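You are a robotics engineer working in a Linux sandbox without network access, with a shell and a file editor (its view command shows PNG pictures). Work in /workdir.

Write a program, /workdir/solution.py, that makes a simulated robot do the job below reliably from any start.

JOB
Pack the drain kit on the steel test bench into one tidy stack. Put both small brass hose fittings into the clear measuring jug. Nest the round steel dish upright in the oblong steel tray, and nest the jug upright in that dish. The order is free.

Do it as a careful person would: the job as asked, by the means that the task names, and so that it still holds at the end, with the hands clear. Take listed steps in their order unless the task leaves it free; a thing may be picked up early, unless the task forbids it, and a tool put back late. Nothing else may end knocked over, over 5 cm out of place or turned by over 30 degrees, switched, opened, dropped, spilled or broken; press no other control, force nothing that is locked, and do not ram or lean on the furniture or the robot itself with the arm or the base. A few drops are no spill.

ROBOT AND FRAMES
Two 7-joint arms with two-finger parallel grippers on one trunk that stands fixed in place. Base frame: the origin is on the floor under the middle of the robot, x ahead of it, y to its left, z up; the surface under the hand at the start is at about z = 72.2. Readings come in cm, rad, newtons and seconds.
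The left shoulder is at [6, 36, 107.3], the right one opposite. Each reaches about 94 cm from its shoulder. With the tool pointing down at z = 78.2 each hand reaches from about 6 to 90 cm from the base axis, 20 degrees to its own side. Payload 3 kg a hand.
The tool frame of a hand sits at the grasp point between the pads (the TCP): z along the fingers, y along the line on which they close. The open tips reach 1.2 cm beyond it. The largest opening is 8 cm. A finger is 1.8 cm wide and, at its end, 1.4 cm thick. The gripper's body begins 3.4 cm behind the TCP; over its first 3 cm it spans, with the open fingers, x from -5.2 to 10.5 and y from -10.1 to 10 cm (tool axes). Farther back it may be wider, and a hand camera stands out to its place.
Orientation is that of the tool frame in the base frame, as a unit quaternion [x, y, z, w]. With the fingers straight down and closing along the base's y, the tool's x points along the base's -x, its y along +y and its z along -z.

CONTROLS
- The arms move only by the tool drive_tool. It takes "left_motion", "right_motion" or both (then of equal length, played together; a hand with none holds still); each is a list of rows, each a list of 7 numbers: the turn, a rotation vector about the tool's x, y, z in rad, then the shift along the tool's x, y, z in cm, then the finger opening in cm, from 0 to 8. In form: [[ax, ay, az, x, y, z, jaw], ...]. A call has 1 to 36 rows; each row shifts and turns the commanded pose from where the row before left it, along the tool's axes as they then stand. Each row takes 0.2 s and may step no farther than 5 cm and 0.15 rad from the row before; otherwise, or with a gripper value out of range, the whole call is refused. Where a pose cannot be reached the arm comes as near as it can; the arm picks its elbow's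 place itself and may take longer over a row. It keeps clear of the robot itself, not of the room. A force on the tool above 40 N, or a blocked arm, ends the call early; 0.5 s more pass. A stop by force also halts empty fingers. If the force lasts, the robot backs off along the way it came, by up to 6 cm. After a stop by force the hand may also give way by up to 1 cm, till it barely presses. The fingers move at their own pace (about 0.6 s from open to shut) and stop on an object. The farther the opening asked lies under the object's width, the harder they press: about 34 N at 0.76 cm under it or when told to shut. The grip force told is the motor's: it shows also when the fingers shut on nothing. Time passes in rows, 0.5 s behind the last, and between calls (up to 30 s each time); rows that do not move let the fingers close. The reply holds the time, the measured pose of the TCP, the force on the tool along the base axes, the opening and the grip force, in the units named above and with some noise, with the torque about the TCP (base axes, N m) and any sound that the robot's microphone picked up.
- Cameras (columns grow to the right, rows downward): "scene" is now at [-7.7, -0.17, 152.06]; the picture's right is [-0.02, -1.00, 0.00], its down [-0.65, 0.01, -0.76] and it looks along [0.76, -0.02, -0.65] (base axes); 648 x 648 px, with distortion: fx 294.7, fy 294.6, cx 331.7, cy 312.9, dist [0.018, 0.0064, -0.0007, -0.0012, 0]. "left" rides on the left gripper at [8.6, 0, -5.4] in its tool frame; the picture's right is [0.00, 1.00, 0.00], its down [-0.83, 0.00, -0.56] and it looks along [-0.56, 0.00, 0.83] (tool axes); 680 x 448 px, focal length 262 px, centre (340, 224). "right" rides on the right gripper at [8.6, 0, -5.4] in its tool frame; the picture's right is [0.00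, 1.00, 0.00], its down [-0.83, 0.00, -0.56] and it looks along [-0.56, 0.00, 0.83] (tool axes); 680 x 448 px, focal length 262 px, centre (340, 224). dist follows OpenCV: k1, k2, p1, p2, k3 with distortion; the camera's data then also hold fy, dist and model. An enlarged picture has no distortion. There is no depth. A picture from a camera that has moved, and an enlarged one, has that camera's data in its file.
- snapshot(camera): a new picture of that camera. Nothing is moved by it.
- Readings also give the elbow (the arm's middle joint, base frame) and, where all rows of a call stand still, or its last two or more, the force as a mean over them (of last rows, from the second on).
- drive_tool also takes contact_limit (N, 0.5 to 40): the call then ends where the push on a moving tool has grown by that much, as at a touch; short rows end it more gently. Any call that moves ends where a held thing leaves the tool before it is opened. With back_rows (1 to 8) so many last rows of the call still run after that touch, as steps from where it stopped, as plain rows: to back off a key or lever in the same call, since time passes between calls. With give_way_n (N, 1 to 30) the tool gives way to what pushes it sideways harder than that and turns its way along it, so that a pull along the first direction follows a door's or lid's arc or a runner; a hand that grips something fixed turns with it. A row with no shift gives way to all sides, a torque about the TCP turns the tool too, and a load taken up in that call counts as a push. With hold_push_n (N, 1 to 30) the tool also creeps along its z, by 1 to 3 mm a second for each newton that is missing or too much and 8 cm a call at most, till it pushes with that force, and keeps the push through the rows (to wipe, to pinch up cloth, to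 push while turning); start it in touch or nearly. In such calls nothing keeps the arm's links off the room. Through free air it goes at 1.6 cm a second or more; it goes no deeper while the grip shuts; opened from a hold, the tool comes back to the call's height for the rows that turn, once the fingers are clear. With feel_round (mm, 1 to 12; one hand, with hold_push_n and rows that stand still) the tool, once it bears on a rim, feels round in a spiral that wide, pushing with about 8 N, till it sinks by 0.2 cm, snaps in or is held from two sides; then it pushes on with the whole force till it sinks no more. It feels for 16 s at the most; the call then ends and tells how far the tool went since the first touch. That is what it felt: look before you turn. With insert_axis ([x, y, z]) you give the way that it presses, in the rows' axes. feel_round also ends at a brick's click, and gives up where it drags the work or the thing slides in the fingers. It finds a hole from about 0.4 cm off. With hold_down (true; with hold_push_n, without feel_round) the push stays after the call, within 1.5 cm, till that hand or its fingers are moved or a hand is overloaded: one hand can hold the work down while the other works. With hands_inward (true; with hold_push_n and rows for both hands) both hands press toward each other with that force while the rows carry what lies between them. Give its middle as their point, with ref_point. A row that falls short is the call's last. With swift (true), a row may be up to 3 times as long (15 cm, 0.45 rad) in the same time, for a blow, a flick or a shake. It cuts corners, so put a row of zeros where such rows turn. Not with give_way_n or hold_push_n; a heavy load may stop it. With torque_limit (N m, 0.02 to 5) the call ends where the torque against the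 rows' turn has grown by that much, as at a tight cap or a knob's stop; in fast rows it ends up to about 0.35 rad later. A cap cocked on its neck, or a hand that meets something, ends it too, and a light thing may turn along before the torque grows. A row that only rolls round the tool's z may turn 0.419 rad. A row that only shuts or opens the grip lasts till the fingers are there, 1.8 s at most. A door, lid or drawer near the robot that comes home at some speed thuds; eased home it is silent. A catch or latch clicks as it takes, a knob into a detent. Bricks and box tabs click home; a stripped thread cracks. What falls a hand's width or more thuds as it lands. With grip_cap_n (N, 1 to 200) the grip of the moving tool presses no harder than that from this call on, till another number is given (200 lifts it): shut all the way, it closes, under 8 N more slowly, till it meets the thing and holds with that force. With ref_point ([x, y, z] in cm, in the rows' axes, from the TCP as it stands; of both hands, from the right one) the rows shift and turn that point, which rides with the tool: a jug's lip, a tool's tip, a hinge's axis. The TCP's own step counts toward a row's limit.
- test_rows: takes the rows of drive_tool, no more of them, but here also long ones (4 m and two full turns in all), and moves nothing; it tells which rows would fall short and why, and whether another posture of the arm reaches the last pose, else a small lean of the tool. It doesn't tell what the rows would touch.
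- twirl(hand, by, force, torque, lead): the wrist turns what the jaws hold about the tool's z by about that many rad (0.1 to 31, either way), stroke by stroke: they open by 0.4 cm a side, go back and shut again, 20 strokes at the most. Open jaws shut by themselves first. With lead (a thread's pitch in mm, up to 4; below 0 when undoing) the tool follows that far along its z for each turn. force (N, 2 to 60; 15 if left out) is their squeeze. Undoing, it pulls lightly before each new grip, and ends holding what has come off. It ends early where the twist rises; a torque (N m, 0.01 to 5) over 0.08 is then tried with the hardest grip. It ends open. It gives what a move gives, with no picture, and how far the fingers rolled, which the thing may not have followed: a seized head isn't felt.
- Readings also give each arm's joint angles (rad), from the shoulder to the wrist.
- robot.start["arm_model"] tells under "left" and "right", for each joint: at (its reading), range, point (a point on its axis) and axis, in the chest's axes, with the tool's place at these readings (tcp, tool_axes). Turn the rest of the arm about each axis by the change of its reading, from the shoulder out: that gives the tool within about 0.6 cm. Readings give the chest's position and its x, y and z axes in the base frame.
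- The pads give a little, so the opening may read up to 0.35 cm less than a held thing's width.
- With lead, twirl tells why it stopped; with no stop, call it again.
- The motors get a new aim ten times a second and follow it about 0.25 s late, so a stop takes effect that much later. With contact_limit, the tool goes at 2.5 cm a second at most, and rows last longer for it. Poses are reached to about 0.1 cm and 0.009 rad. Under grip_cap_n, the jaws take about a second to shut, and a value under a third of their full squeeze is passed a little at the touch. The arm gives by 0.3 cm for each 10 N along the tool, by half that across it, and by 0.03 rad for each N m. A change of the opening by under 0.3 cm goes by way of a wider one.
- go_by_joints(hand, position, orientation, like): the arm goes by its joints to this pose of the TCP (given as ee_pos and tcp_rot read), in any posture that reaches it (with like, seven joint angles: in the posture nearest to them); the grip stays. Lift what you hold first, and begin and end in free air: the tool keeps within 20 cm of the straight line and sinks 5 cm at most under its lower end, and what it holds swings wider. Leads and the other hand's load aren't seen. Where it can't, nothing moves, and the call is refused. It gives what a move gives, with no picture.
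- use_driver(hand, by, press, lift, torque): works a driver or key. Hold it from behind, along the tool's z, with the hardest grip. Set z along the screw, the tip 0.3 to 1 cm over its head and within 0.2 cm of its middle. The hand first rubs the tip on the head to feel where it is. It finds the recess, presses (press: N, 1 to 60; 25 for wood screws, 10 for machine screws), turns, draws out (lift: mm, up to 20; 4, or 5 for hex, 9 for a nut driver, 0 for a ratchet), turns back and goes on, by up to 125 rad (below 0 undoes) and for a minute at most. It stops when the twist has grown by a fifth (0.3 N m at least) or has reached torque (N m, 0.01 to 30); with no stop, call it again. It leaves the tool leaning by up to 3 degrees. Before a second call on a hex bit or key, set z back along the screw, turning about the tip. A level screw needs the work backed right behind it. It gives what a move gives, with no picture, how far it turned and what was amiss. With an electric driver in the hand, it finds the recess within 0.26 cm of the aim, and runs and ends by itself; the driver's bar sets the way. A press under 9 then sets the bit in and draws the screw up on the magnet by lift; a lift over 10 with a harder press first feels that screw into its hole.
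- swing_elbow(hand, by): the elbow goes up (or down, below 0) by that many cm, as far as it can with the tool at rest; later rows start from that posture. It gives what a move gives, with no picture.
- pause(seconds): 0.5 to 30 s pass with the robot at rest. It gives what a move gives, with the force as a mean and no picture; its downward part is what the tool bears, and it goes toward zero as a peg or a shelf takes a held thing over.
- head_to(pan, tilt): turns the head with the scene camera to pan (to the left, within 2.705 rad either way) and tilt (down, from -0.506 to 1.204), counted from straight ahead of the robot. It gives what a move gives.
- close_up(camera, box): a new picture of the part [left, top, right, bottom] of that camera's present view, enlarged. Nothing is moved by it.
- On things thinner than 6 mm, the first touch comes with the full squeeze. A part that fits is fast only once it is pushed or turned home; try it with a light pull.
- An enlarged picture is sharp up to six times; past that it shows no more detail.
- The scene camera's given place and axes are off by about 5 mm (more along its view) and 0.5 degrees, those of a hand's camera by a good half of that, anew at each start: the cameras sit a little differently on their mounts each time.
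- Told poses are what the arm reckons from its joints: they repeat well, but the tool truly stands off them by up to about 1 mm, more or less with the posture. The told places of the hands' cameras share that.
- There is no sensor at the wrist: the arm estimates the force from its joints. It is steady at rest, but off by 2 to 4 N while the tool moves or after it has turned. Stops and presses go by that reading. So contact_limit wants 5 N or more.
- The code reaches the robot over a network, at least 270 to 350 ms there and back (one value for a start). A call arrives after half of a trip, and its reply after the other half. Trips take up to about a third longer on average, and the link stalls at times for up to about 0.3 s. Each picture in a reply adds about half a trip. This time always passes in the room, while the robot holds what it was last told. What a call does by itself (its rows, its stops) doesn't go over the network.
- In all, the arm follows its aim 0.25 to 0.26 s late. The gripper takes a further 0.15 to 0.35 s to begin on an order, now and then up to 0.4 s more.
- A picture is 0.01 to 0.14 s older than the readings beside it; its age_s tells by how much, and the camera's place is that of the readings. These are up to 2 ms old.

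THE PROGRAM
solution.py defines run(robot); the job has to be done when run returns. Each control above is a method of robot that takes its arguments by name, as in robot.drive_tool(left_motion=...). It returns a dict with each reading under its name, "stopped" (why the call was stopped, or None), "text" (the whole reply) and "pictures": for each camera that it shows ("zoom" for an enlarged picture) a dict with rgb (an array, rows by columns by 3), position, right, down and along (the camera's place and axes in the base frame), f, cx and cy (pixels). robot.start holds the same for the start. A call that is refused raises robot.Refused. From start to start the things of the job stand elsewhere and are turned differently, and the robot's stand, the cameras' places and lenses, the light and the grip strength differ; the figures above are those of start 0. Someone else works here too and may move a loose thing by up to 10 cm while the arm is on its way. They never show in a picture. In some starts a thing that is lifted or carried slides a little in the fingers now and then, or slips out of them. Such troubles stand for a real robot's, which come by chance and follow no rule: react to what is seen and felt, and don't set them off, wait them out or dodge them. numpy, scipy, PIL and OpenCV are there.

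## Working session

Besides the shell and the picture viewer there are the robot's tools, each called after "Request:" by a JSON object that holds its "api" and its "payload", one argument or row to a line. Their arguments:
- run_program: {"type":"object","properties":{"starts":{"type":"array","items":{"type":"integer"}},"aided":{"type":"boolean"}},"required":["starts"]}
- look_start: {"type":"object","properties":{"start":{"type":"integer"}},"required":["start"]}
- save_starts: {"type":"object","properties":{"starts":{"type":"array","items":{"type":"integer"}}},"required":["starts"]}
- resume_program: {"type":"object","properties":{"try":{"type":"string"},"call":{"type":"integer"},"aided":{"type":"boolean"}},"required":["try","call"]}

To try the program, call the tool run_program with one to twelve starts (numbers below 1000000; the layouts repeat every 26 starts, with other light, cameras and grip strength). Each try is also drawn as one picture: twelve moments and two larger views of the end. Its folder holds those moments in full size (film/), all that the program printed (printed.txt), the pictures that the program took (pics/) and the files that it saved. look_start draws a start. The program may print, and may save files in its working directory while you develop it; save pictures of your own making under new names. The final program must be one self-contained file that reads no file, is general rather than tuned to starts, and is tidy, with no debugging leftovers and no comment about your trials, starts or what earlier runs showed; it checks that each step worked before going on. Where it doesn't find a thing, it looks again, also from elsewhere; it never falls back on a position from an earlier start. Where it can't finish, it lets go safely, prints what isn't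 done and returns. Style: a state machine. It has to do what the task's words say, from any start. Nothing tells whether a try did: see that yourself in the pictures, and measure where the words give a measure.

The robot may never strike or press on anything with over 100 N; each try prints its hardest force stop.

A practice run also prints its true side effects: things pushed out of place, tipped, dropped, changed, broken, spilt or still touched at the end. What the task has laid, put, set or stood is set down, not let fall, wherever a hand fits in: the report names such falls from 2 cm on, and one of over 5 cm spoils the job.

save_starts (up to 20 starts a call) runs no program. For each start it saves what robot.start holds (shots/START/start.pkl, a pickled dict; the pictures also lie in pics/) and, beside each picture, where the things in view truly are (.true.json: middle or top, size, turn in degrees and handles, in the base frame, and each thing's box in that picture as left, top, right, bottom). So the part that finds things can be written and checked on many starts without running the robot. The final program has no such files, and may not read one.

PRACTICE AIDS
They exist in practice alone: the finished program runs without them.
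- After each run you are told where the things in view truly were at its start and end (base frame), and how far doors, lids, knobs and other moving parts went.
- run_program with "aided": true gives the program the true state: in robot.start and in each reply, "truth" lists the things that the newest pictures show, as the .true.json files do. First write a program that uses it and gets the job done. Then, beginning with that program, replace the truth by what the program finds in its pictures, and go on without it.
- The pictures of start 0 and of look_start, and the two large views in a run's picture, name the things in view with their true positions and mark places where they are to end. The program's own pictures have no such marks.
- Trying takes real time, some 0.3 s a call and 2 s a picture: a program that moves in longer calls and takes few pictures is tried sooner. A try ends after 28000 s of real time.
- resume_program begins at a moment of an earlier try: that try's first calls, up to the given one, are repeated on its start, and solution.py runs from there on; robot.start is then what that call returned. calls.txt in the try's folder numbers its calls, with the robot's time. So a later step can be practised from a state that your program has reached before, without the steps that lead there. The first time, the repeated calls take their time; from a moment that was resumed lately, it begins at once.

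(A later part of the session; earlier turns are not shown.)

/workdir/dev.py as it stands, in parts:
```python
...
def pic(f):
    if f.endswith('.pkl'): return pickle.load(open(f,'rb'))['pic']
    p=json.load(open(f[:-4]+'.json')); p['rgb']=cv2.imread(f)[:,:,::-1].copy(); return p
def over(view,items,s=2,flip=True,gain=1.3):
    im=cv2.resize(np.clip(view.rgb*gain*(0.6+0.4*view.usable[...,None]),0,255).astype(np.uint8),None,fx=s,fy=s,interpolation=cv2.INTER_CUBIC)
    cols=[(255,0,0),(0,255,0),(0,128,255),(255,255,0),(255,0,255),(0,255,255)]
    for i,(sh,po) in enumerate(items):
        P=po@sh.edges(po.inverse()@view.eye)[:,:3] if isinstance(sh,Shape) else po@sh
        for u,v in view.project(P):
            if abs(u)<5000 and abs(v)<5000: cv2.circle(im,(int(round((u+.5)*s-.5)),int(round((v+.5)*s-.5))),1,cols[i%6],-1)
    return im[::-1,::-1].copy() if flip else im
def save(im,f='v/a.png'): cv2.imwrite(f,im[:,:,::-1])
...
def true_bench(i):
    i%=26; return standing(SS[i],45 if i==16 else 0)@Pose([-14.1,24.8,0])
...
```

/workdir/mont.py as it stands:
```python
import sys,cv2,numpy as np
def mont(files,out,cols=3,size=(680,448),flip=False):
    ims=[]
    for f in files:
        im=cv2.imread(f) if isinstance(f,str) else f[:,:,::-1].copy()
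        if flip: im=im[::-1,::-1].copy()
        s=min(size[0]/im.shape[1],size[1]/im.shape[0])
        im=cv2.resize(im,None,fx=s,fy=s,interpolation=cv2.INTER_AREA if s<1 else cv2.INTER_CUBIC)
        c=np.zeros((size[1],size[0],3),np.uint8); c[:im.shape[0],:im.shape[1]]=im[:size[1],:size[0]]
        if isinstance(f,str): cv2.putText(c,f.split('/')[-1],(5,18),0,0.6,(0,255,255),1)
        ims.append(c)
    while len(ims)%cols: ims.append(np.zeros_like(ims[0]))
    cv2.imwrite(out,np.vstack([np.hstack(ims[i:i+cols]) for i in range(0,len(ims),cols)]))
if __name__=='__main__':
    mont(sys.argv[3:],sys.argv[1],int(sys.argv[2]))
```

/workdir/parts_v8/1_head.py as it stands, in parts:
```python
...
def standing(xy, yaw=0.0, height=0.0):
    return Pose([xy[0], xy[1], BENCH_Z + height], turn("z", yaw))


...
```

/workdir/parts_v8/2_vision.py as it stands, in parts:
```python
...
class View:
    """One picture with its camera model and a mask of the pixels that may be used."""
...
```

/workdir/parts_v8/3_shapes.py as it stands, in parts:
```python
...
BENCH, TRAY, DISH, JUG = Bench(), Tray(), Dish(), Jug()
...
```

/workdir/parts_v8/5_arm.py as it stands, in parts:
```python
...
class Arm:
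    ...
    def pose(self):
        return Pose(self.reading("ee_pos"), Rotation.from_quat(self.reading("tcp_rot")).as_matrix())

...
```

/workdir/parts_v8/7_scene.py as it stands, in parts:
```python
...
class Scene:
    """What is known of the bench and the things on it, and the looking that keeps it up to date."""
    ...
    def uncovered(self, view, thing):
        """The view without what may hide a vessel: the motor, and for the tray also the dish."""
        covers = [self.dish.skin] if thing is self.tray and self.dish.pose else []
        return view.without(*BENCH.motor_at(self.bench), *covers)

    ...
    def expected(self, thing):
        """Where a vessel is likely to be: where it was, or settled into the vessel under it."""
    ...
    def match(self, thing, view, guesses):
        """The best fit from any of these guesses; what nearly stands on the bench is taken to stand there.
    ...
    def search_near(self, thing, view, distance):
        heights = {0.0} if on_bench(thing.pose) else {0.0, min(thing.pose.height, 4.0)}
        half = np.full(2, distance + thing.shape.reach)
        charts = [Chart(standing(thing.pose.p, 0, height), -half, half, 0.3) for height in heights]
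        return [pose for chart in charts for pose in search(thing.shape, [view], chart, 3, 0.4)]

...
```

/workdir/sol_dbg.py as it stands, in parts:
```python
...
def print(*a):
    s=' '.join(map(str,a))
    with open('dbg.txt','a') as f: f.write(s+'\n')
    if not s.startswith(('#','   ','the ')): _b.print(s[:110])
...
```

View /workdir/v/a.png

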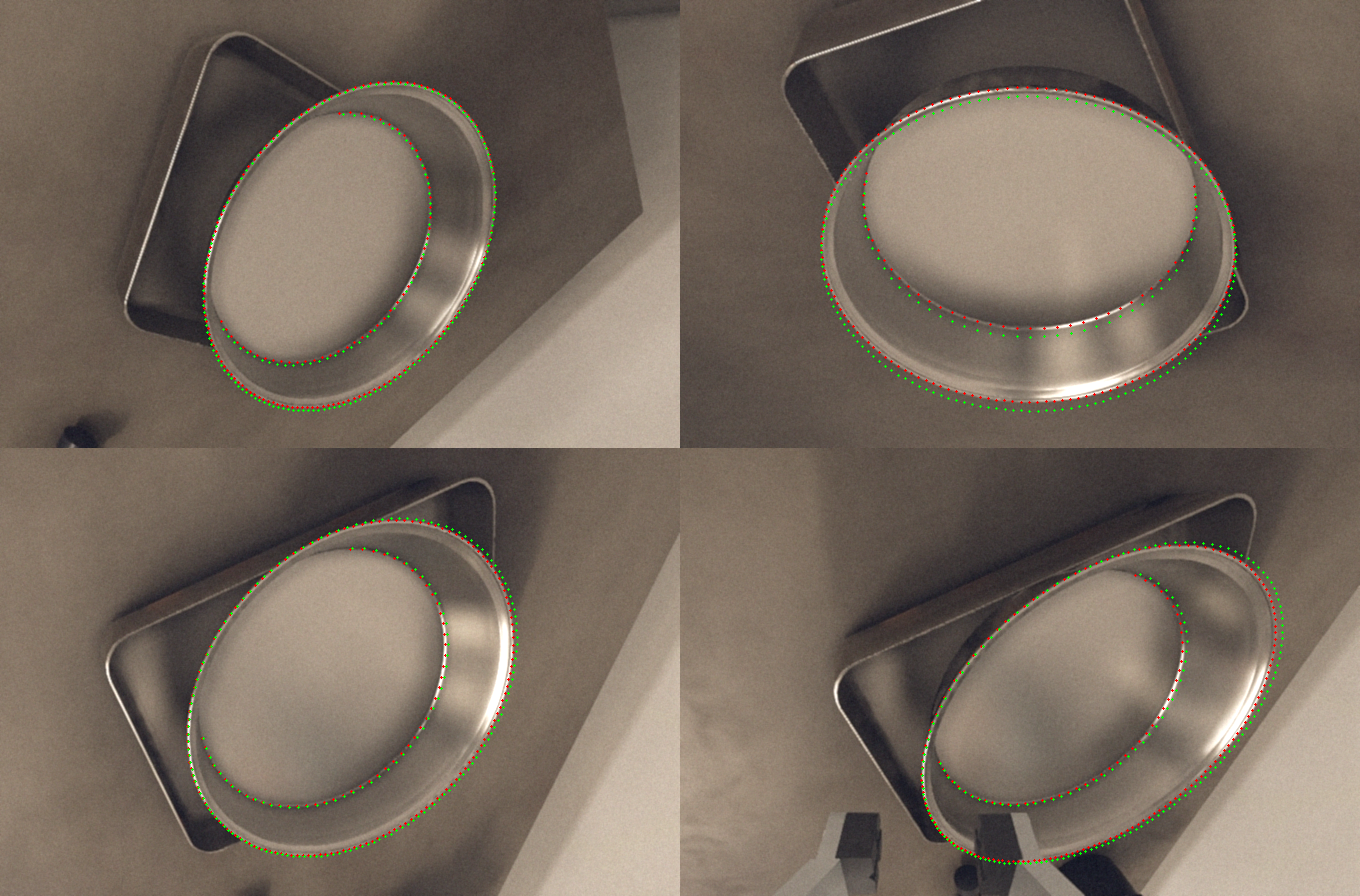

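```bash
cd /workdir && cat > t83.py <<'E'
from dev import *
sc=Scene(None,[]); sc.bench=true_bench(121); T=standing((81.4,26.3),112); ims=[]
sc.dish.pose=standing((81.4,26.4),0,2.2)
for n in('124_zoom','120_left','121_right','122_zoom'):
    sc.tray.pose=T
    v=sc.uncovered(View(pic(f'runs/051_start121/pics/{n}.png')),sc.tray)
    G=sc.expected(sc.tray)+sc.search_near(sc.tray,v,3); print(n,v.eye); M=[]
    for g in G:
        m=sc.match(sc.tray,v,[g]); M.append(m); print(f'   {m.score:.2f} sh {m.share:.2f} seen {m.seen:.2f} {m.pose.p-T.p} y{m.pose.yaw:.0f}')
    ims.append(over(v,[(TRAY,m.pose) for m in M],s=1,flip=False))
save(np.vstack([np.hstack(ims[:2]),np.hstack(ims[2:])]))
E
python t83.py; grep -h "confirm tray" runs/0[345]*/dbg.txt | awk '{print $4,$6,$8}' | sort -k3 -n | head -30 | tr '\n' ';'
```

```text
124_zoom [ 49.11 -18.96 115.67]
   0.43 sh 0.69 seen 0.43 [-0.3   1.08  0.  ] y112
   0.44 sh 0.48 seen 0.64 [-2.48 -1.73  0.  ] y112
   0.35 sh 0.35 seen 0.72 [-5.67 -0.32  0.  ] y22
   0.43 sh 0.69 seen 0.43 [-0.3   1.08  0.  ] y112
120_left [ 48.87  27.19 115.61]
   0.30 sh 0.48 seen 0.43 [-0.14  0.33  0.  ] y111
   0.26 sh 0.30 seen 0.60 [-1.08  1.72  0.  ] y118
   0.27 sh 0.29 seen 0.64 [-1.96 -1.86  0.  ] y21
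   0.19 sh 0.19 seen 1.00 [-8.   12.63  0.  ] y119
121_right [ 49.11 -18.97 115.67]
   0.37 sh 0.72 seen 0.36 [-0.11  1.21  0.  ] y112
   0.43 sh 0.55 seen 0.54 [-2.22 -1.52  0.  ] y112
   0.41 sh 0.44 seen 0.65 [-5.34 -0.16  0.  ] y21
   0.36 sh 0.69 seen 0.36 [-0.11  1.21  0.  ] y112
122_zoom [ 48.87  27.19 115.61]
   0.30 sh 0.52 seen 0.40 [-0.1  -0.05  0.  ] y111
   0.16 sh 0.23 seen 0.48 [-1.39  1.    0.  ] y121
   0.22 sh 0.32 seen 0.48 [-1.65 -3.25  0.  ] y21
   0.08 sh 0.21 seen 0.25 [-7.06 13.63  0.  ] y132
True 0.90 0.33;True 0.74 0.36;True 0.58 0.37;True 0.66 0.37;True 0.76 0.37;True 0.76 0.37;True 0.81 0.37;True 0.86 0.37;True 0.89 0.37;False 0.40 0.38;True 0.77 0.38;True 0.62 0.39;True 0.70 0.39;True 0.82 0.39;True 0.84 0.39;True 0.84 0.39;True 0.90 0.39;True 0.54 0.40;True 0.75 0.40;True 0.76 0.40;True 0.81 0.40;True 0.85 0.40;True 0.87 0.40;True 0.88 0.40;True 0.68 0.41;True 0.69 0.41;True 0.69 0.41;True 0.70 0.41;True 0.72 0.41;True 0.77 0.41;
```

View /workdir/v/a.png

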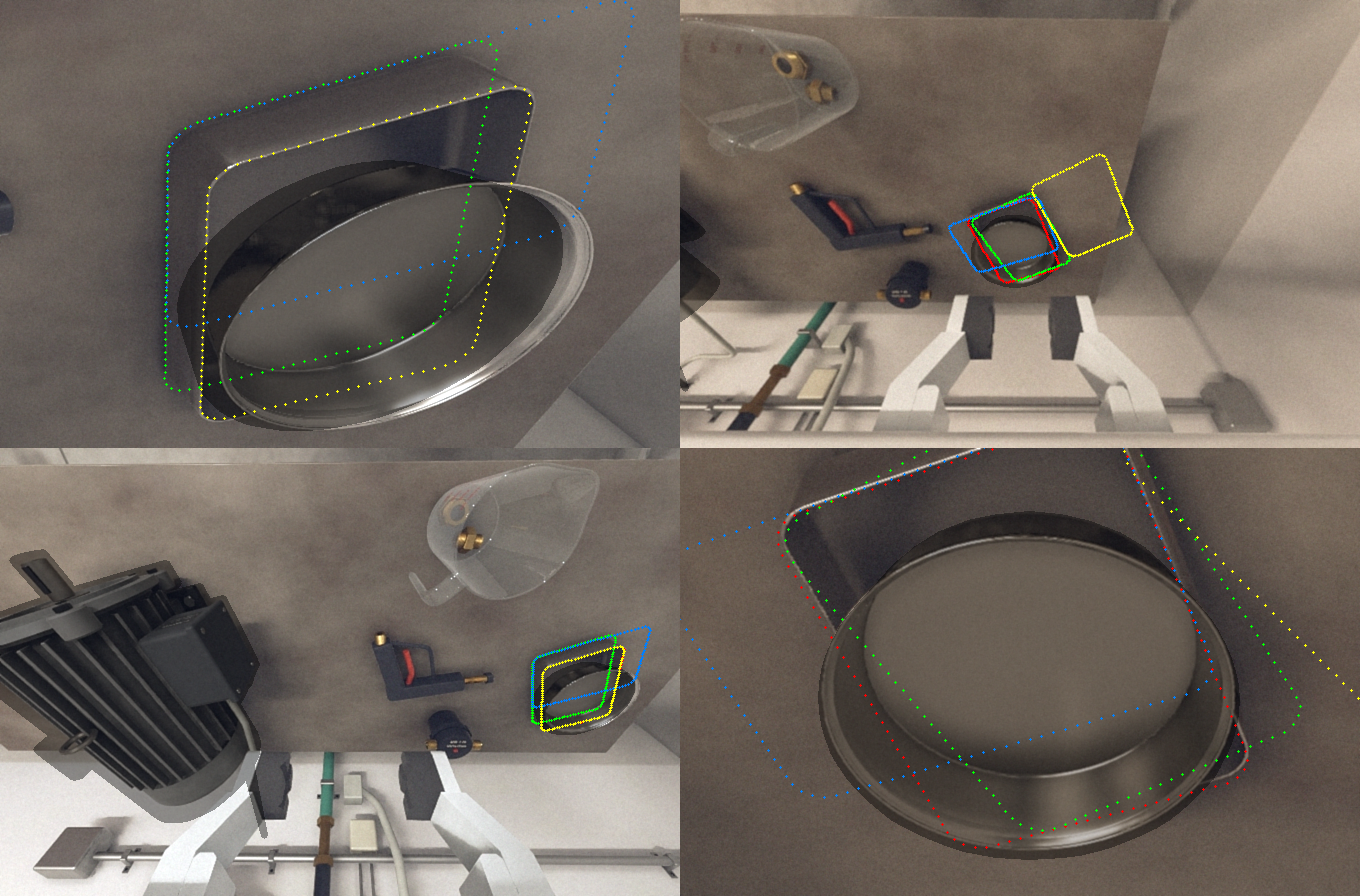

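```bash
cd /workdir && cmp solution.py final_051.py && echo same && wc -l solution.py && ls parts && cat parts/4_find*.py
```

```text
same
1833 solution.py
1_head.py
2_vision.py
3_shapes.py
4_find.py
5_arm.py
6_room.py
7_scene.py
8_job.py


# ---------------------------------------------------------------- finding outlines in pictures

def search(shape, views, chart, count=3, slack=0.5):
    """The best few upright poses of a shape on a chart, by the match of edge directions."""
    rows, columns = chart.points.shape[:2]
    margin = int(max(length(level[:, :2]).max() for level in shape.levels) / chart.cell)
    size = [fft.next_fast_len(n + margin) for n in (rows, columns)]
    cues = shape.cues()
    spectra = [fft.fft2(ndimage.gaussian_filter(sum(field(chart, view, level[0, 2]) for view in views),
                                                slack / chart.cell), size) for level, field, _ in cues]
    best, best_yaw = np.full((rows, columns), -np.inf), np.zeros((rows, columns))
    for yaw in shape.yaws:
        product = 0
        for (level, _, multiple), spectrum in zip(cues, spectra):
            spots = np.round(level[:, :3] @ turn("z", yaw).T / chart.cell).astype(int)
            across = np.radians(heading(level[:, 3:].T) + yaw + 90)
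            template = np.zeros(size, np.complex64)
            np.add.at(template, (spots[:, 1], spots[:, 0]), np.exp(1j * multiple * across))
            product = product + spectrum * fft.fft2(template).conj()
        score = fft.ifft2(product).real[:rows, :columns]
        best_yaw[score > best] = yaw
        best = np.maximum(best, score)
    peaks = np.argwhere(best == ndimage.maximum_filter(best, size=int(6 * slack / chart.cell) | 1))
    peaks = sorted(map(tuple, peaks), key=lambda cell: -best[cell])[:count]
    return [Pose(chart.points[cell], chart.frame.R @ turn("z", best_yaw[cell])) for cell in peaks]


def probe(shape, pose, view, reach):
    """Looks across each projected edge point, up to reach cm away, for an edge that runs the same way.

    Gives the points, their normals in the picture, the edges' offsets, their strengths and the pixels per cm.
    """
    edges = shape.edges(pose.inverse() @ view.eye)
    points = pose @ edges[:, :3]
    pixels = view.project(points)
    along = view.project(points + 0.05 * edges[:, 3:] @ pose.R.T) - pixels
    seen = view.shows(pixels) & (view.depth(points) > 2)
    if seen.sum() < 3:
        return None
    points, pixels, along = points[seen], pixels[seen], along[seen]
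    along /= np.maximum(length(along), 1e-9)[:, None]
    normal = along[:, ::-1] * [1, -1]
    scale = view.focal[0] / view.depth(points)
    step = np.maximum(reach * scale / 10, 0.5)[:, None, None, None]
    stride = np.clip(0.1 * scale, 0.7, 2.5)[:, None, None, None]
    patch = view.sample(view.grey, pixels[:, None, None]
                        + np.arange(-20, 21)[:, None, None] * step * normal[:, None, None]
                        + np.arange(-3, 4)[:, None] * stride * along[:, None, None])
    slope = ndimage.gaussian_filter1d(patch.mean(axis=2), 1.3, axis=1, order=1)
    power = ndimage.gaussian_filter1d(slope ** 2, 1.6, axis=1)
    noise = (0.2 * view.grain) ** 2
    strength = power / (power + 2 * ndimage.gaussian_filter1d(power, 7, axis=1) + 3 * noise)
    index = np.arange(10, 31)
    peak = index[np.argmax((strength * power ** 0.1)[:, index] * np.exp(-((index - 20) / 14) ** 2), axis=1)]
    before, at, after = (power[np.arange(len(peak)), peak + k] for k in (-1, 0, 1))
    shift = np.clip(0.5 * (after - before) / np.maximum(2 * at - before - after, 1e-9), -1, 1)
    offset = (peak - 20 + shift) * step[:, 0, 0, 0]
    return points, normal, offset, strength[np.arange(len(peak)), peak], scale


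AS_TOLD = (0.4, 0.4, 0.4, 0.3, 0.3, 0.3)
ON_BENCH = (3, 3, 0.25, 0.3, 0.3, 20)
SEATED = (1, 1, 0.3, 1, 1, 20)
IN_HAND = (0.5, 0.5, 0.5, 8, 8, 8)
LOOSE = (3, 3, 3, 15, 15, 20)
WIDE, CLOSE, NARROW = (1.2, 0.8, 0.5, 0.3, 0.2), (0.6, 0.4, 0.3, 0.2), (0.5, 0.3, 0.2)


@dataclass
class Match:
    pose: Pose
    share: float
    seen: float

    @property
    def score(self):
        return self.share * min(1.0, self.seen / 0.7)


def fit(shape, guess, views, spread=ON_BENCH, reaches=WIDE, pivot=(0, 0, 0)):
    """Pulls a shape's edges on to the pictures' edges.

    spread is the doubt in the x, y and z of a pivot on the thing, and in the turns about it.
    """
    pose = guess
    doubt = np.concatenate([spread[:3], np.radians(spread[3:])])
    for reach in np.repeat(reaches, 2):
        rows, misses, trust = [], [], []
        for points, normal, offset, strength, scale, view in (
                (*found, view) for view in views if (found := probe(shape, pose, view, reach))):
            pull = np.stack([((view.project(points + 0.01 * axis) - view.project(points)) * normal).sum(axis=1)
                             for axis in np.eye(3)], axis=1) / 0.01
            unit = np.maximum(0.35 * reach * scale, 1.0)
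            rows.append(np.hstack([pull, np.cross(points - pose @ pivot, pull)]) / unit[:, None])
            misses.append(offset / unit)
            trust.append(np.clip(strength / 0.4, 0, 1) ** 2)
        if not rows:
            return Match(guess, 0.0, 0.0)
        rows, misses, trust = np.vstack(rows), np.concatenate(misses), np.concatenate(trust)
        drift = np.concatenate([pose @ pivot - guess @ pivot, guess.rotvec_to(pose)])
        change, weight = np.zeros(6), trust
        for _ in range(4):
            change = np.linalg.solve(0.3 * rows.T @ (rows * weight[:, None]) + np.diag(doubt ** -2),
                                     0.3 * rows.T @ (misses * weight) - drift / doubt ** 2)
            weight = trust / (1 + (misses - rows @ change) ** 2) ** 2
        pose = (pose @ Pose(pivot)).shifted(change[:3]).turned(change[3:]) @ Pose(pivot).inverse()
    total = len(shape.edges(pose.inverse() @ views[0].eye))
    stretches = np.array([part.mean() for part in np.array_split(weight, min(10, len(weight)))])
    return Match(pose, float(np.exp(np.log(stretches + 0.1).mean()) - 0.1), len(weight) / total)


# ---------------------------------------------------------------- finding things by colour

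def bench_tone(view, bench):
    """The warmth, redness and lightness of the bare bench top in this picture."""
    points = bench @ lattice(np.arange(2, BENCH.depth, 1.5),
                             np.arange(2 - BENCH.half_width, BENCH.half_width, 1.5), [0])
    pixels = view.project(points[view.depth(points) > 1])
    pixels = pixels[view.without(*BENCH.motor_at(bench)).shows(pixels)] if len(pixels) else pixels
    if len(pixels) < 10:
        raise Mishap("the bench top does not show")
    tones = np.stack([view.sample(layer, pixels) for layer in (view.warmth, view.redness, view.grey)], axis=1)
    low, high = np.percentile(tones[:, 0], (50, 85))
    return np.median(tones[(tones[:, 0] >= low) & (tones[:, 0] <= high)], axis=0)


def brass_cells(view, chart, bench, height):
    """Where on the chart the picture shows brass, and how much warmer than the bench it is everywhere.

    In the shade brass looks redder, and a glint looks white: both count where they join plain brass.
    """
    warmth, redness, light = bench_tone(view, bench)
    pixels = chart.pixels(view, height)
    warmer, redder = view.sample(view.warmth, pixels) - warmth, view.sample(view.redness, pixels) - redness
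    plain = (warmer > 0.13) & (redder < 0.55 * warmer)
    possible = ((warmer > 0.13) & (redder < warmer)) | (view.sample(view.grey, pixels) > 2 * light)
    core = ndimage.binary_opening(plain & (warmer > 0.2))
    joined = ndimage.binary_dilation(core, iterations=int(0.7 / chart.cell), mask=possible)
    return (plain | joined) & view.shows(pixels), warmer


def brass_spots(view, chart, bench, height=1.6):
    """The middle and the width of each patch of brass, as if it lay at that height over the chart.

    Orange plastic is far warmer than brass. The brass ends of other tools are thinner than a fitting and join
    something black: such patches count as narrower.
    """
    brass, warmer = brass_cells(view, chart, bench, height)
    span = int(1.1 / chart.cell)
    black = (warmer < -0.17) & view.without(*BENCH.motor_at(bench)).shows(chart.pixels(view, height))
    by_black = ndimage.binary_dilation(ndimage.binary_erosion(black, iterations=span), iterations=2 * span + 2)
    brass = ndimage.binary_opening(ndimage.binary_closing(brass, iterations=2), iterations=2)
    spots = []
    for outline in cv2.findContours(np.uint8(brass), cv2.RETR_EXTERNAL, cv2.CHAIN_APPROX_SIMPLE)[0]:
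        patch = cv2.fillConvexPoly(np.zeros(brass.shape, np.uint8), cv2.convexHull(outline), 1) > 0
        width, extent = np.sort(cv2.minAreaRect(outline)[1]) * chart.cell
        points = chart.points[patch]
        middle = np.average(points, axis=0, weights=length(points + height * UP - view.eye) ** -3)
        compact = extent * min(1.0, 1.4 * view.steepness(middle + height * UP)) < 10
        if 0.2 < np.percentile(warmer[patch], 75) < 0.6 and compact:
            spots.append((middle, width - min(0.6, 10 * by_black[patch].mean())))
    return spots


def strange_pixels(view, bench):
    warmth, redness, light = bench_tone(view, bench)
    black = (view.warmth < warmth - 0.17) & (view.grey < 0.9 * light)
    mask = black | (view.redness > redness + 0.09) | (view.warmth > warmth + 0.13)
    return ndimage.binary_closing(ndimage.binary_opening(mask, np.ones((2, 2))), iterations=3)


def find_clutter(views, overview, bench):
    """Points on the other things that lie about: those that look black, gaudy or brassy from every side.

    Thin parts show only to the hands' cameras, so the lowest layer goes by those alone, and takes their outlines wider.
    """
    chart = Chart(bench, (1, 1 - BENCH.half_width), (BENCH.depth, BENCH.half_width), 1.0)
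    masks = {view: strange_pixels(view, bench) for view in (*views, overview)}
    wider = {view: ndimage.binary_dilation(masks[view], iterations=2) for view in views}
    points, layer = [], True
    for height, strange in enumerate([wider] + 8 * [masks], start=2):
        pixels = {view: chart.pixels(view, height) for view in strange}
        shown = np.array([view.shows(at) for view, at in pixels.items()])
        plain = np.array([view.sample(np.float32(strange[view]), at) < 0.5 for view, at in pixels.items()])
        layer = layer & ~(plain & shown).any(axis=0) & (shown.sum(axis=0) > (height > 3))
        layer = ndimage.binary_propagation(ndimage.binary_opening(layer, np.ones((2, 2))), np.ones((3, 3)), layer)
        points.append(chart.points[layer] + height * UP)
    return np.vstack(points)
```

```bash
cd /workdir && cat parts/7_scene*.py
```

```text
# ---------------------------------------------------------------- keeping track of the things

def on_bench(pose):
    return pose.tilt < 5 and pose.height < 1.0


class Scene:
    """What is known of the bench and the things on it, and the looking that keeps it up to date."""
    FITTING_WIDTH = 2.3

    def __init__(self, link, arms):
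        self.link, self.arms = link, arms
        self.bench, self.clutter = None, NO_POINTS
        self.overview = None             # a picture of the bench from the head
        self.tray, self.dish, self.jug = Thing("tray", TRAY), Thing("dish", DISH), Thing("jug", JUG)
        self.vessels = [self.jug, self.dish, self.tray]
        self.loose_fittings = []
        self.doubtful = []               # lesser patches of brass, which may be fittings as well
        self.lookalikes = []             # places where a close look showed no fitting
        self.brass_middle = np.zeros(3)  # the middle of the fittings in the jug, in its frame

    def room(self, near=(), without=(), unsure=()):
        things = [thing for thing in self.vessels + self.loose_fittings if thing.pose and thing not in without]
        return Room(self.bench, self.arms, self.clutter, [thing for thing in things if thing in near],
                    [thing for thing in things if thing not in near], unsure)

    def stacked_with(self, thing):
        return [thing] + [other for other in self.vessels if other is not thing and apart(other.pose, thing.pose) < 5]

    def view(self, picture, camera):
        """A picture with the robot's own arms masked out."""
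        view = next((arm.own_view(picture) for arm in self.arms if arm.side == camera), None) or View(picture)
        for arm in self.arms:
            fingers = [arm.pose @ corners(box) for box in finger_boxes(arm.gap)]
            view = view.without(*(fingers if arm.side == camera else arm.solids()))
        return view

    def snapshot(self, camera):
        return self.view(self.link.call("snapshot", camera=camera)["pictures"][camera], camera)

    def close_up(self, arm, thing, margin=2.5):
        box = arm.box_around(np.vstack([thing.skin + offset for offset in ring(margin, 0, 6)]))
        if box is None:
            return self.snapshot(arm.side)
        return self.view(self.link.call("close_up", camera=arm.side, box=box)["pictures"]["zoom"], arm.side)

    def uncovered(self, view, thing):
        """The view without what may hide a vessel: the motor, and for the tray also the dish."""
        covers = [self.dish.skin] if thing is self.tray and self.dish.pose else []
        return view.without(*BENCH.motor_at(self.bench), *covers)

    def find_bench(self, overview, views):
        self.overview, views = overview, [overview, *views]
        guess = search(BENCH, views, Chart(standing((0, 0)), (-20, -140), (160, 160), 1.0), 1, 1.0)[0]
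        return self.settle_bench(guess, views)

    def settle_bench(self, guess, views):
        """Refines the bench's pose; tells whether the pictures bear it out."""
        matches = {slide: fit(BENCH, guess @ Pose([0, slide, 0]), views, (2, 3, 0.1, 0.1, 0.1, 2), (2.5, 1.5, 1, 0.7))
                   for slide in (-8, -4, 0, 4, 8)}
        best = matches[max(matches, key=lambda slide: matches[slide].share - 0.005 * abs(slide))]
        self.bench = standing(best.pose.p, best.pose.yaw)
        return best.share > BENCH.good_share

    def in_dish(self, pose):
        return bool(self.dish.pose and apart(pose, self.dish.pose) < DISH.radius - 2)

    def resting(self, place, yaw=0.0):
        """The pose of a fitting that stands at that place: on the bench, or in the dish."""
        return standing(place, yaw, self.dish.seat.height if self.in_dish(Pose(place)) else 0.0)

    def expected(self, thing):
        """Where a vessel is likely to be: where it was, or settled into the vessel under it."""
        if thing.pose is None:
            return []
        if thing is self.jug and self.in_dish(thing.pose):
            within = self.dish.pose.inverse() @ thing.pose
            return [self.dish.pose @ Pose([*within.p[:2], DISH.seat], turn("z", within.yaw))]
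        if thing is self.dish and self.tray.pose and apart(thing.pose, self.tray.pose) < 5:
            slipped = [self.tray.pose @ Pose([1.8 * side, 0, 1.35], turn("y", -14 * side)) for side in (1, -1)]
            return [thing.pose, *slipped, *(self.tray.seat @ Pose(R=turn("x", rocked)) for rocked in (0, -7, 7))]
        return [thing.pose]

    def match(self, thing, view, guesses):
        """The best fit from any of these guesses; what nearly stands on the bench is taken to stand there.

        The dish may also lie at any slant, if that fits clearly better.
        """
        tries = [(guess, ON_BENCH if on_bench(guess) else SEATED, 0.0) for guess in guesses]
        tries += [(guess, LOOSE, 0.05) for guess in guesses if thing is self.dish]
        best = max(((fit(thing.shape, guess, [view], spread, reaches), handicap)
                    for guess, spread, handicap in tries for reaches in (WIDE, NARROW)),
                   key=lambda entry: entry[0].score - entry[1])[0]
        if on_bench(best.pose):
            best = fit(thing.shape, standing(best.pose.p, best.pose.yaw), [view], ON_BENCH, NARROW)
            best.pose = standing(best.pose.p, best.pose.yaw)
        return best

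    def search_near(self, thing, view, distance):
        heights = {0.0} if on_bench(thing.pose) else {0.0, min(thing.pose.height, 4.0)}
        half = np.full(2, distance + thing.shape.reach)
        charts = [Chart(standing(thing.pose.p, 0, height), -half, half, 0.3) for height in heights]
        return [pose for chart in charts for pose in search(thing.shape, [view], chart, 3, 0.4)]

    def confirm(self, arm, thing, afresh=False):
        """Looks closely where a vessel should be; tells whether it is there, and takes over its pose if so."""
        view = self.uncovered(self.close_up(arm, thing), thing)
        match = self.match(thing, view, self.expected(thing) + (self.search_near(thing, view, 3) if afresh else []))
        faint = thing is self.jug and self.in_dish(match.pose) and not on_bench(match.pose)
        found = match.share > thing.shape.good_share * (0.65 if faint else 1) and match.seen > 0.2
        if found:
            thing.pose = match.pose
        return found

    def pick_out(self, thing, candidates):
        """Has the arms look closely at their likeliest candidates for a vessel until one holds up."""
        known = thing.pose
        for arm, match in sorted(candidates, key=lambda candidate: -candidate[1].score)[:3]:
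            thing.pose = match.pose
            if self.confirm(arm, thing, afresh=True):
                return
        thing.pose = known
        raise Mishap(f"the {thing.name} is not to be seen")

    def glance(self, arm, thing):
        return self.confirm_fitting(arm, thing) if thing in self.loose_fittings else self.confirm(arm, thing)

    def look(self, arm, thing):
        """Finds a thing where it should be or somewhere around there."""
        if self.glance(arm, thing):
            return
        if thing in self.loose_fittings:
            self.lookalikes.append(thing.pose)
            raise Mishap("no fitting shows there from close by")
        view = self.uncovered(self.snapshot(arm.side), thing)
        self.pick_out(thing, [(arm, self.match(thing, view, [guess])) for guess in self.search_near(thing, view, 14)])

    @staticmethod
    def fit_in_hand(arm, thing, hold, view):
        """A vessel may have drooped, swung about the pads or slid down since it was held so."""
        def merit(match):
            found = match.pose.inverse() @ arm.pose
            return match.share - 0.25 * length(hold.rotvec_to(found)) - 0.03 * length(found.p - hold.p)

        changes = np.vstack([lattice([0], (0, -2, 2, -6, 6, -12, 12), (0, 0.7, 1.4)),
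                             lattice((-2, 2, -5, 5), [0], [0])])
        holds = [hold.shifted(slide * UP) @ Pose(R=turn("xy", (droop, swing))) for droop, swing, slide in changes]
        best = max((fit(thing.shape, arm.pose @ held.inverse(), [view], IN_HAND, CLOSE, held.p) for held in holds),
                   key=merit)
        if best.share < 0.75 * thing.shape.good_share:
            raise Mishap(f"the {thing.name} does not hang in the hand as it should")
        thing.pose = best.pose

    def look_in_hand(self, arm, thing, hold):
        thing.pose = arm.pose @ hold.inverse()
        self.fit_in_hand(arm, thing, hold, self.close_up(arm, thing))
        risen = (thing.pose @ hold.p - arm.pose.p) @ UP
        thing.pose = thing.pose.shifted(-max(0, risen - 0.3) * UP)

    def perch_for(self, arm, hold):
        """The tool pose that sets the held dish level on the middle of the tray, both measured in one picture."""
        view = self.snapshot(arm.side)
        self.fit_in_hand(arm, self.dish, hold, view)
        tray = fit(TRAY, self.tray.pose, [view.without(self.dish.skin)], ON_BENCH, CLOSE)
        if tray.share < 0.35:
            raise Mishap("the tray does not show under the dish")
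        return Pose(tray.pose.p + TRAY.seat * UP, self.dish.pose.levelled().R) @ self.dish.pose.inverse() @ arm.pose

    def brass(self, view, chart):
        """The place and the width of each patch of brass outside the jug that might be a fitting."""
        inside = JUG.foot_radius + 2 * self.jug.pose.height
        return [(Thing("fitting", UNION, self.resting(place)), width)
                for place, width in brass_spots(view, chart, self.bench)
                if width > 1.4 and apart(Pose(place), self.jug.pose) > inside]

    def letdowns(self, spot):
        return sum(apart(spot.pose, place) < 3 for place in self.lookalikes)

    def outline_fitting(self, arm, spot):
        """The best fit of either fitting's outline to a patch of brass, and which of them that is."""
        view, chart = self.close_up(arm, spot), Chart(spot.pose, (-3.5, -3.5), (3.5, 3.5), 0.08)
        return max(((fit(shape, guess, [view], reaches=(0.3, 0.2, 0.12)), shape) for shape in (UNION, NIPPLE)
                    for guess in search(shape, [view], chart, 2, 0.15)), key=lambda entry: entry[0].score)

    def confirm_fitting(self, arm, fitting):
        """Takes the nearest brass that has a fitting's outline or, as when it lies on its side, at least its width.

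        A camera that is low down shows no useful outline, and tells the distance only roughly.
        """
        view, others = self.snapshot(arm.side), [other for other in self.loose_fittings if other is not fitting]
        spots = self.brass(view, Chart(Pose(fitting.pose.p), (-15, -15), (15, 15), 0.12))
        for spot, width in sorted(spots, key=lambda entry: apart(entry[0].pose, fitting.pose))[:3]:
            place = spot.pose.p
            if any(apart(spot.pose, other.pose) < 2.5 for other in others):
                continue
            if view.steepness(place + 1.6 * UP) > 0.47:
                match, shape = self.outline_fitting(arm, spot)
                if match.score > shape.good_share and apart(match.pose, spot.pose) < 1.8:
                    fitting.shape, fitting.pose = shape, self.resting(match.pose.p, match.pose.yaw)
                    return True
            else:
                sight = toward(heading(place - view.eye))
                place = place - np.clip((place - fitting.pose.p) @ sight, -1, 1) * sight
            if width > self.FITTING_WIDTH:
                fitting.pose = self.resting(place, fitting.pose.yaw)
                return True
        return False

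    def look_into_jug(self, arm):
        """Tells how many fittings show on the jug's floor, and notes their middle. Through the wall, brass is pale."""
        chart = Chart(Pose(self.jug.pose.p), (-5, -5), (5, 5), 0.1)
        floor = length(chart.points - self.jug.pose.p) < JUG.foot_radius
        plain, warmer = brass_cells(self.snapshot(arm.side), chart, self.bench, 2.9)
        pale = warmer > np.percentile(warmer[floor], 40) + 0.07
        brass = ndimage.binary_fill_holes(ndimage.binary_opening((plain | pale) & floor, iterations=2))
        count = int(np.digitize(brass.sum() * chart.cell ** 2, (4.5, 14.5))) if (plain & brass).sum() > 50 else 0
        if count:
            middle = cv2.minAreaRect(np.float32(chart.points[brass][:, :2]))[0]
            self.brass_middle = self.jug.pose.levelled().inverse() @ [*middle, self.jug.pose.p[2]]
        return count

    def sort_brass(self, views):
        """Tells the plain fittings on the bench from the doubtful patches."""
        chart = Chart(self.bench, (-2, -BENCH.half_width), (BENCH.depth - 6, BENCH.half_width), 0.15)
        self.loose_fittings, self.doubtful = [], []
        spots = [entry for view in views for entry in self.brass(view, chart)]
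        for spot, width in sorted(spots, key=lambda entry: -entry[1]):
            wide, letdowns = width > self.FITTING_WIDTH, self.letdowns(spot)
            new = all(apart(spot.pose, other.pose) > 3 for other in self.loose_fittings + self.doubtful)
            if new and (wide or letdowns < 2):
                (self.loose_fittings if wide and not letdowns else self.doubtful).append(spot)
        self.doubtful.sort(key=self.letdowns)

    def survey(self):
        """Finds everything anew with both hands' cameras."""
        views = {arm: self.snapshot(arm.side) for arm in self.arms}
        if not self.settle_bench(self.bench, list(views.values())):
            self.bench = None
            raise Mishap("the bench is not where it seemed to be")
        chart = Chart(self.bench, (-8, -84), (65, 84), 0.4)
        for thing in (self.dish, self.tray, self.jug):
            clear = {arm: self.uncovered(view, thing) for arm, view in views.items()}
            guesses = self.expected(thing) + search(thing.shape, clear.values(), chart, 4)
            self.pick_out(thing, [max(((arm, self.match(thing, view, [guess])) for arm, view in clear.items()),
                                      key=lambda candidate: candidate[1].score) for guess in guesses])
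        self.sort_brass(views.values())
        covers = [self.jug.skin, *BENCH.motor_at(self.bench)]
        self.overview = self.overview.without(*covers)
        self.clutter = find_clutter([view.without(*covers) for view in views.values()], self.overview, self.bench)
        self.discount(self.bench @ BENCH.skin, *(thing.skin for thing in self.vessels + self.loose_fittings))

    def discount(self, *skins):
        """What shows on or over a known thing is no clutter."""
        self.clutter = self.clutter[KDTree(np.vstack(skins)[:, :2]).query(self.clutter[:, :2])[0] > 2]

    def take_up_doubtful(self):
        self.loose_fittings.append(self.doubtful.pop(0))
        self.discount(self.loose_fittings[-1].skin)
```

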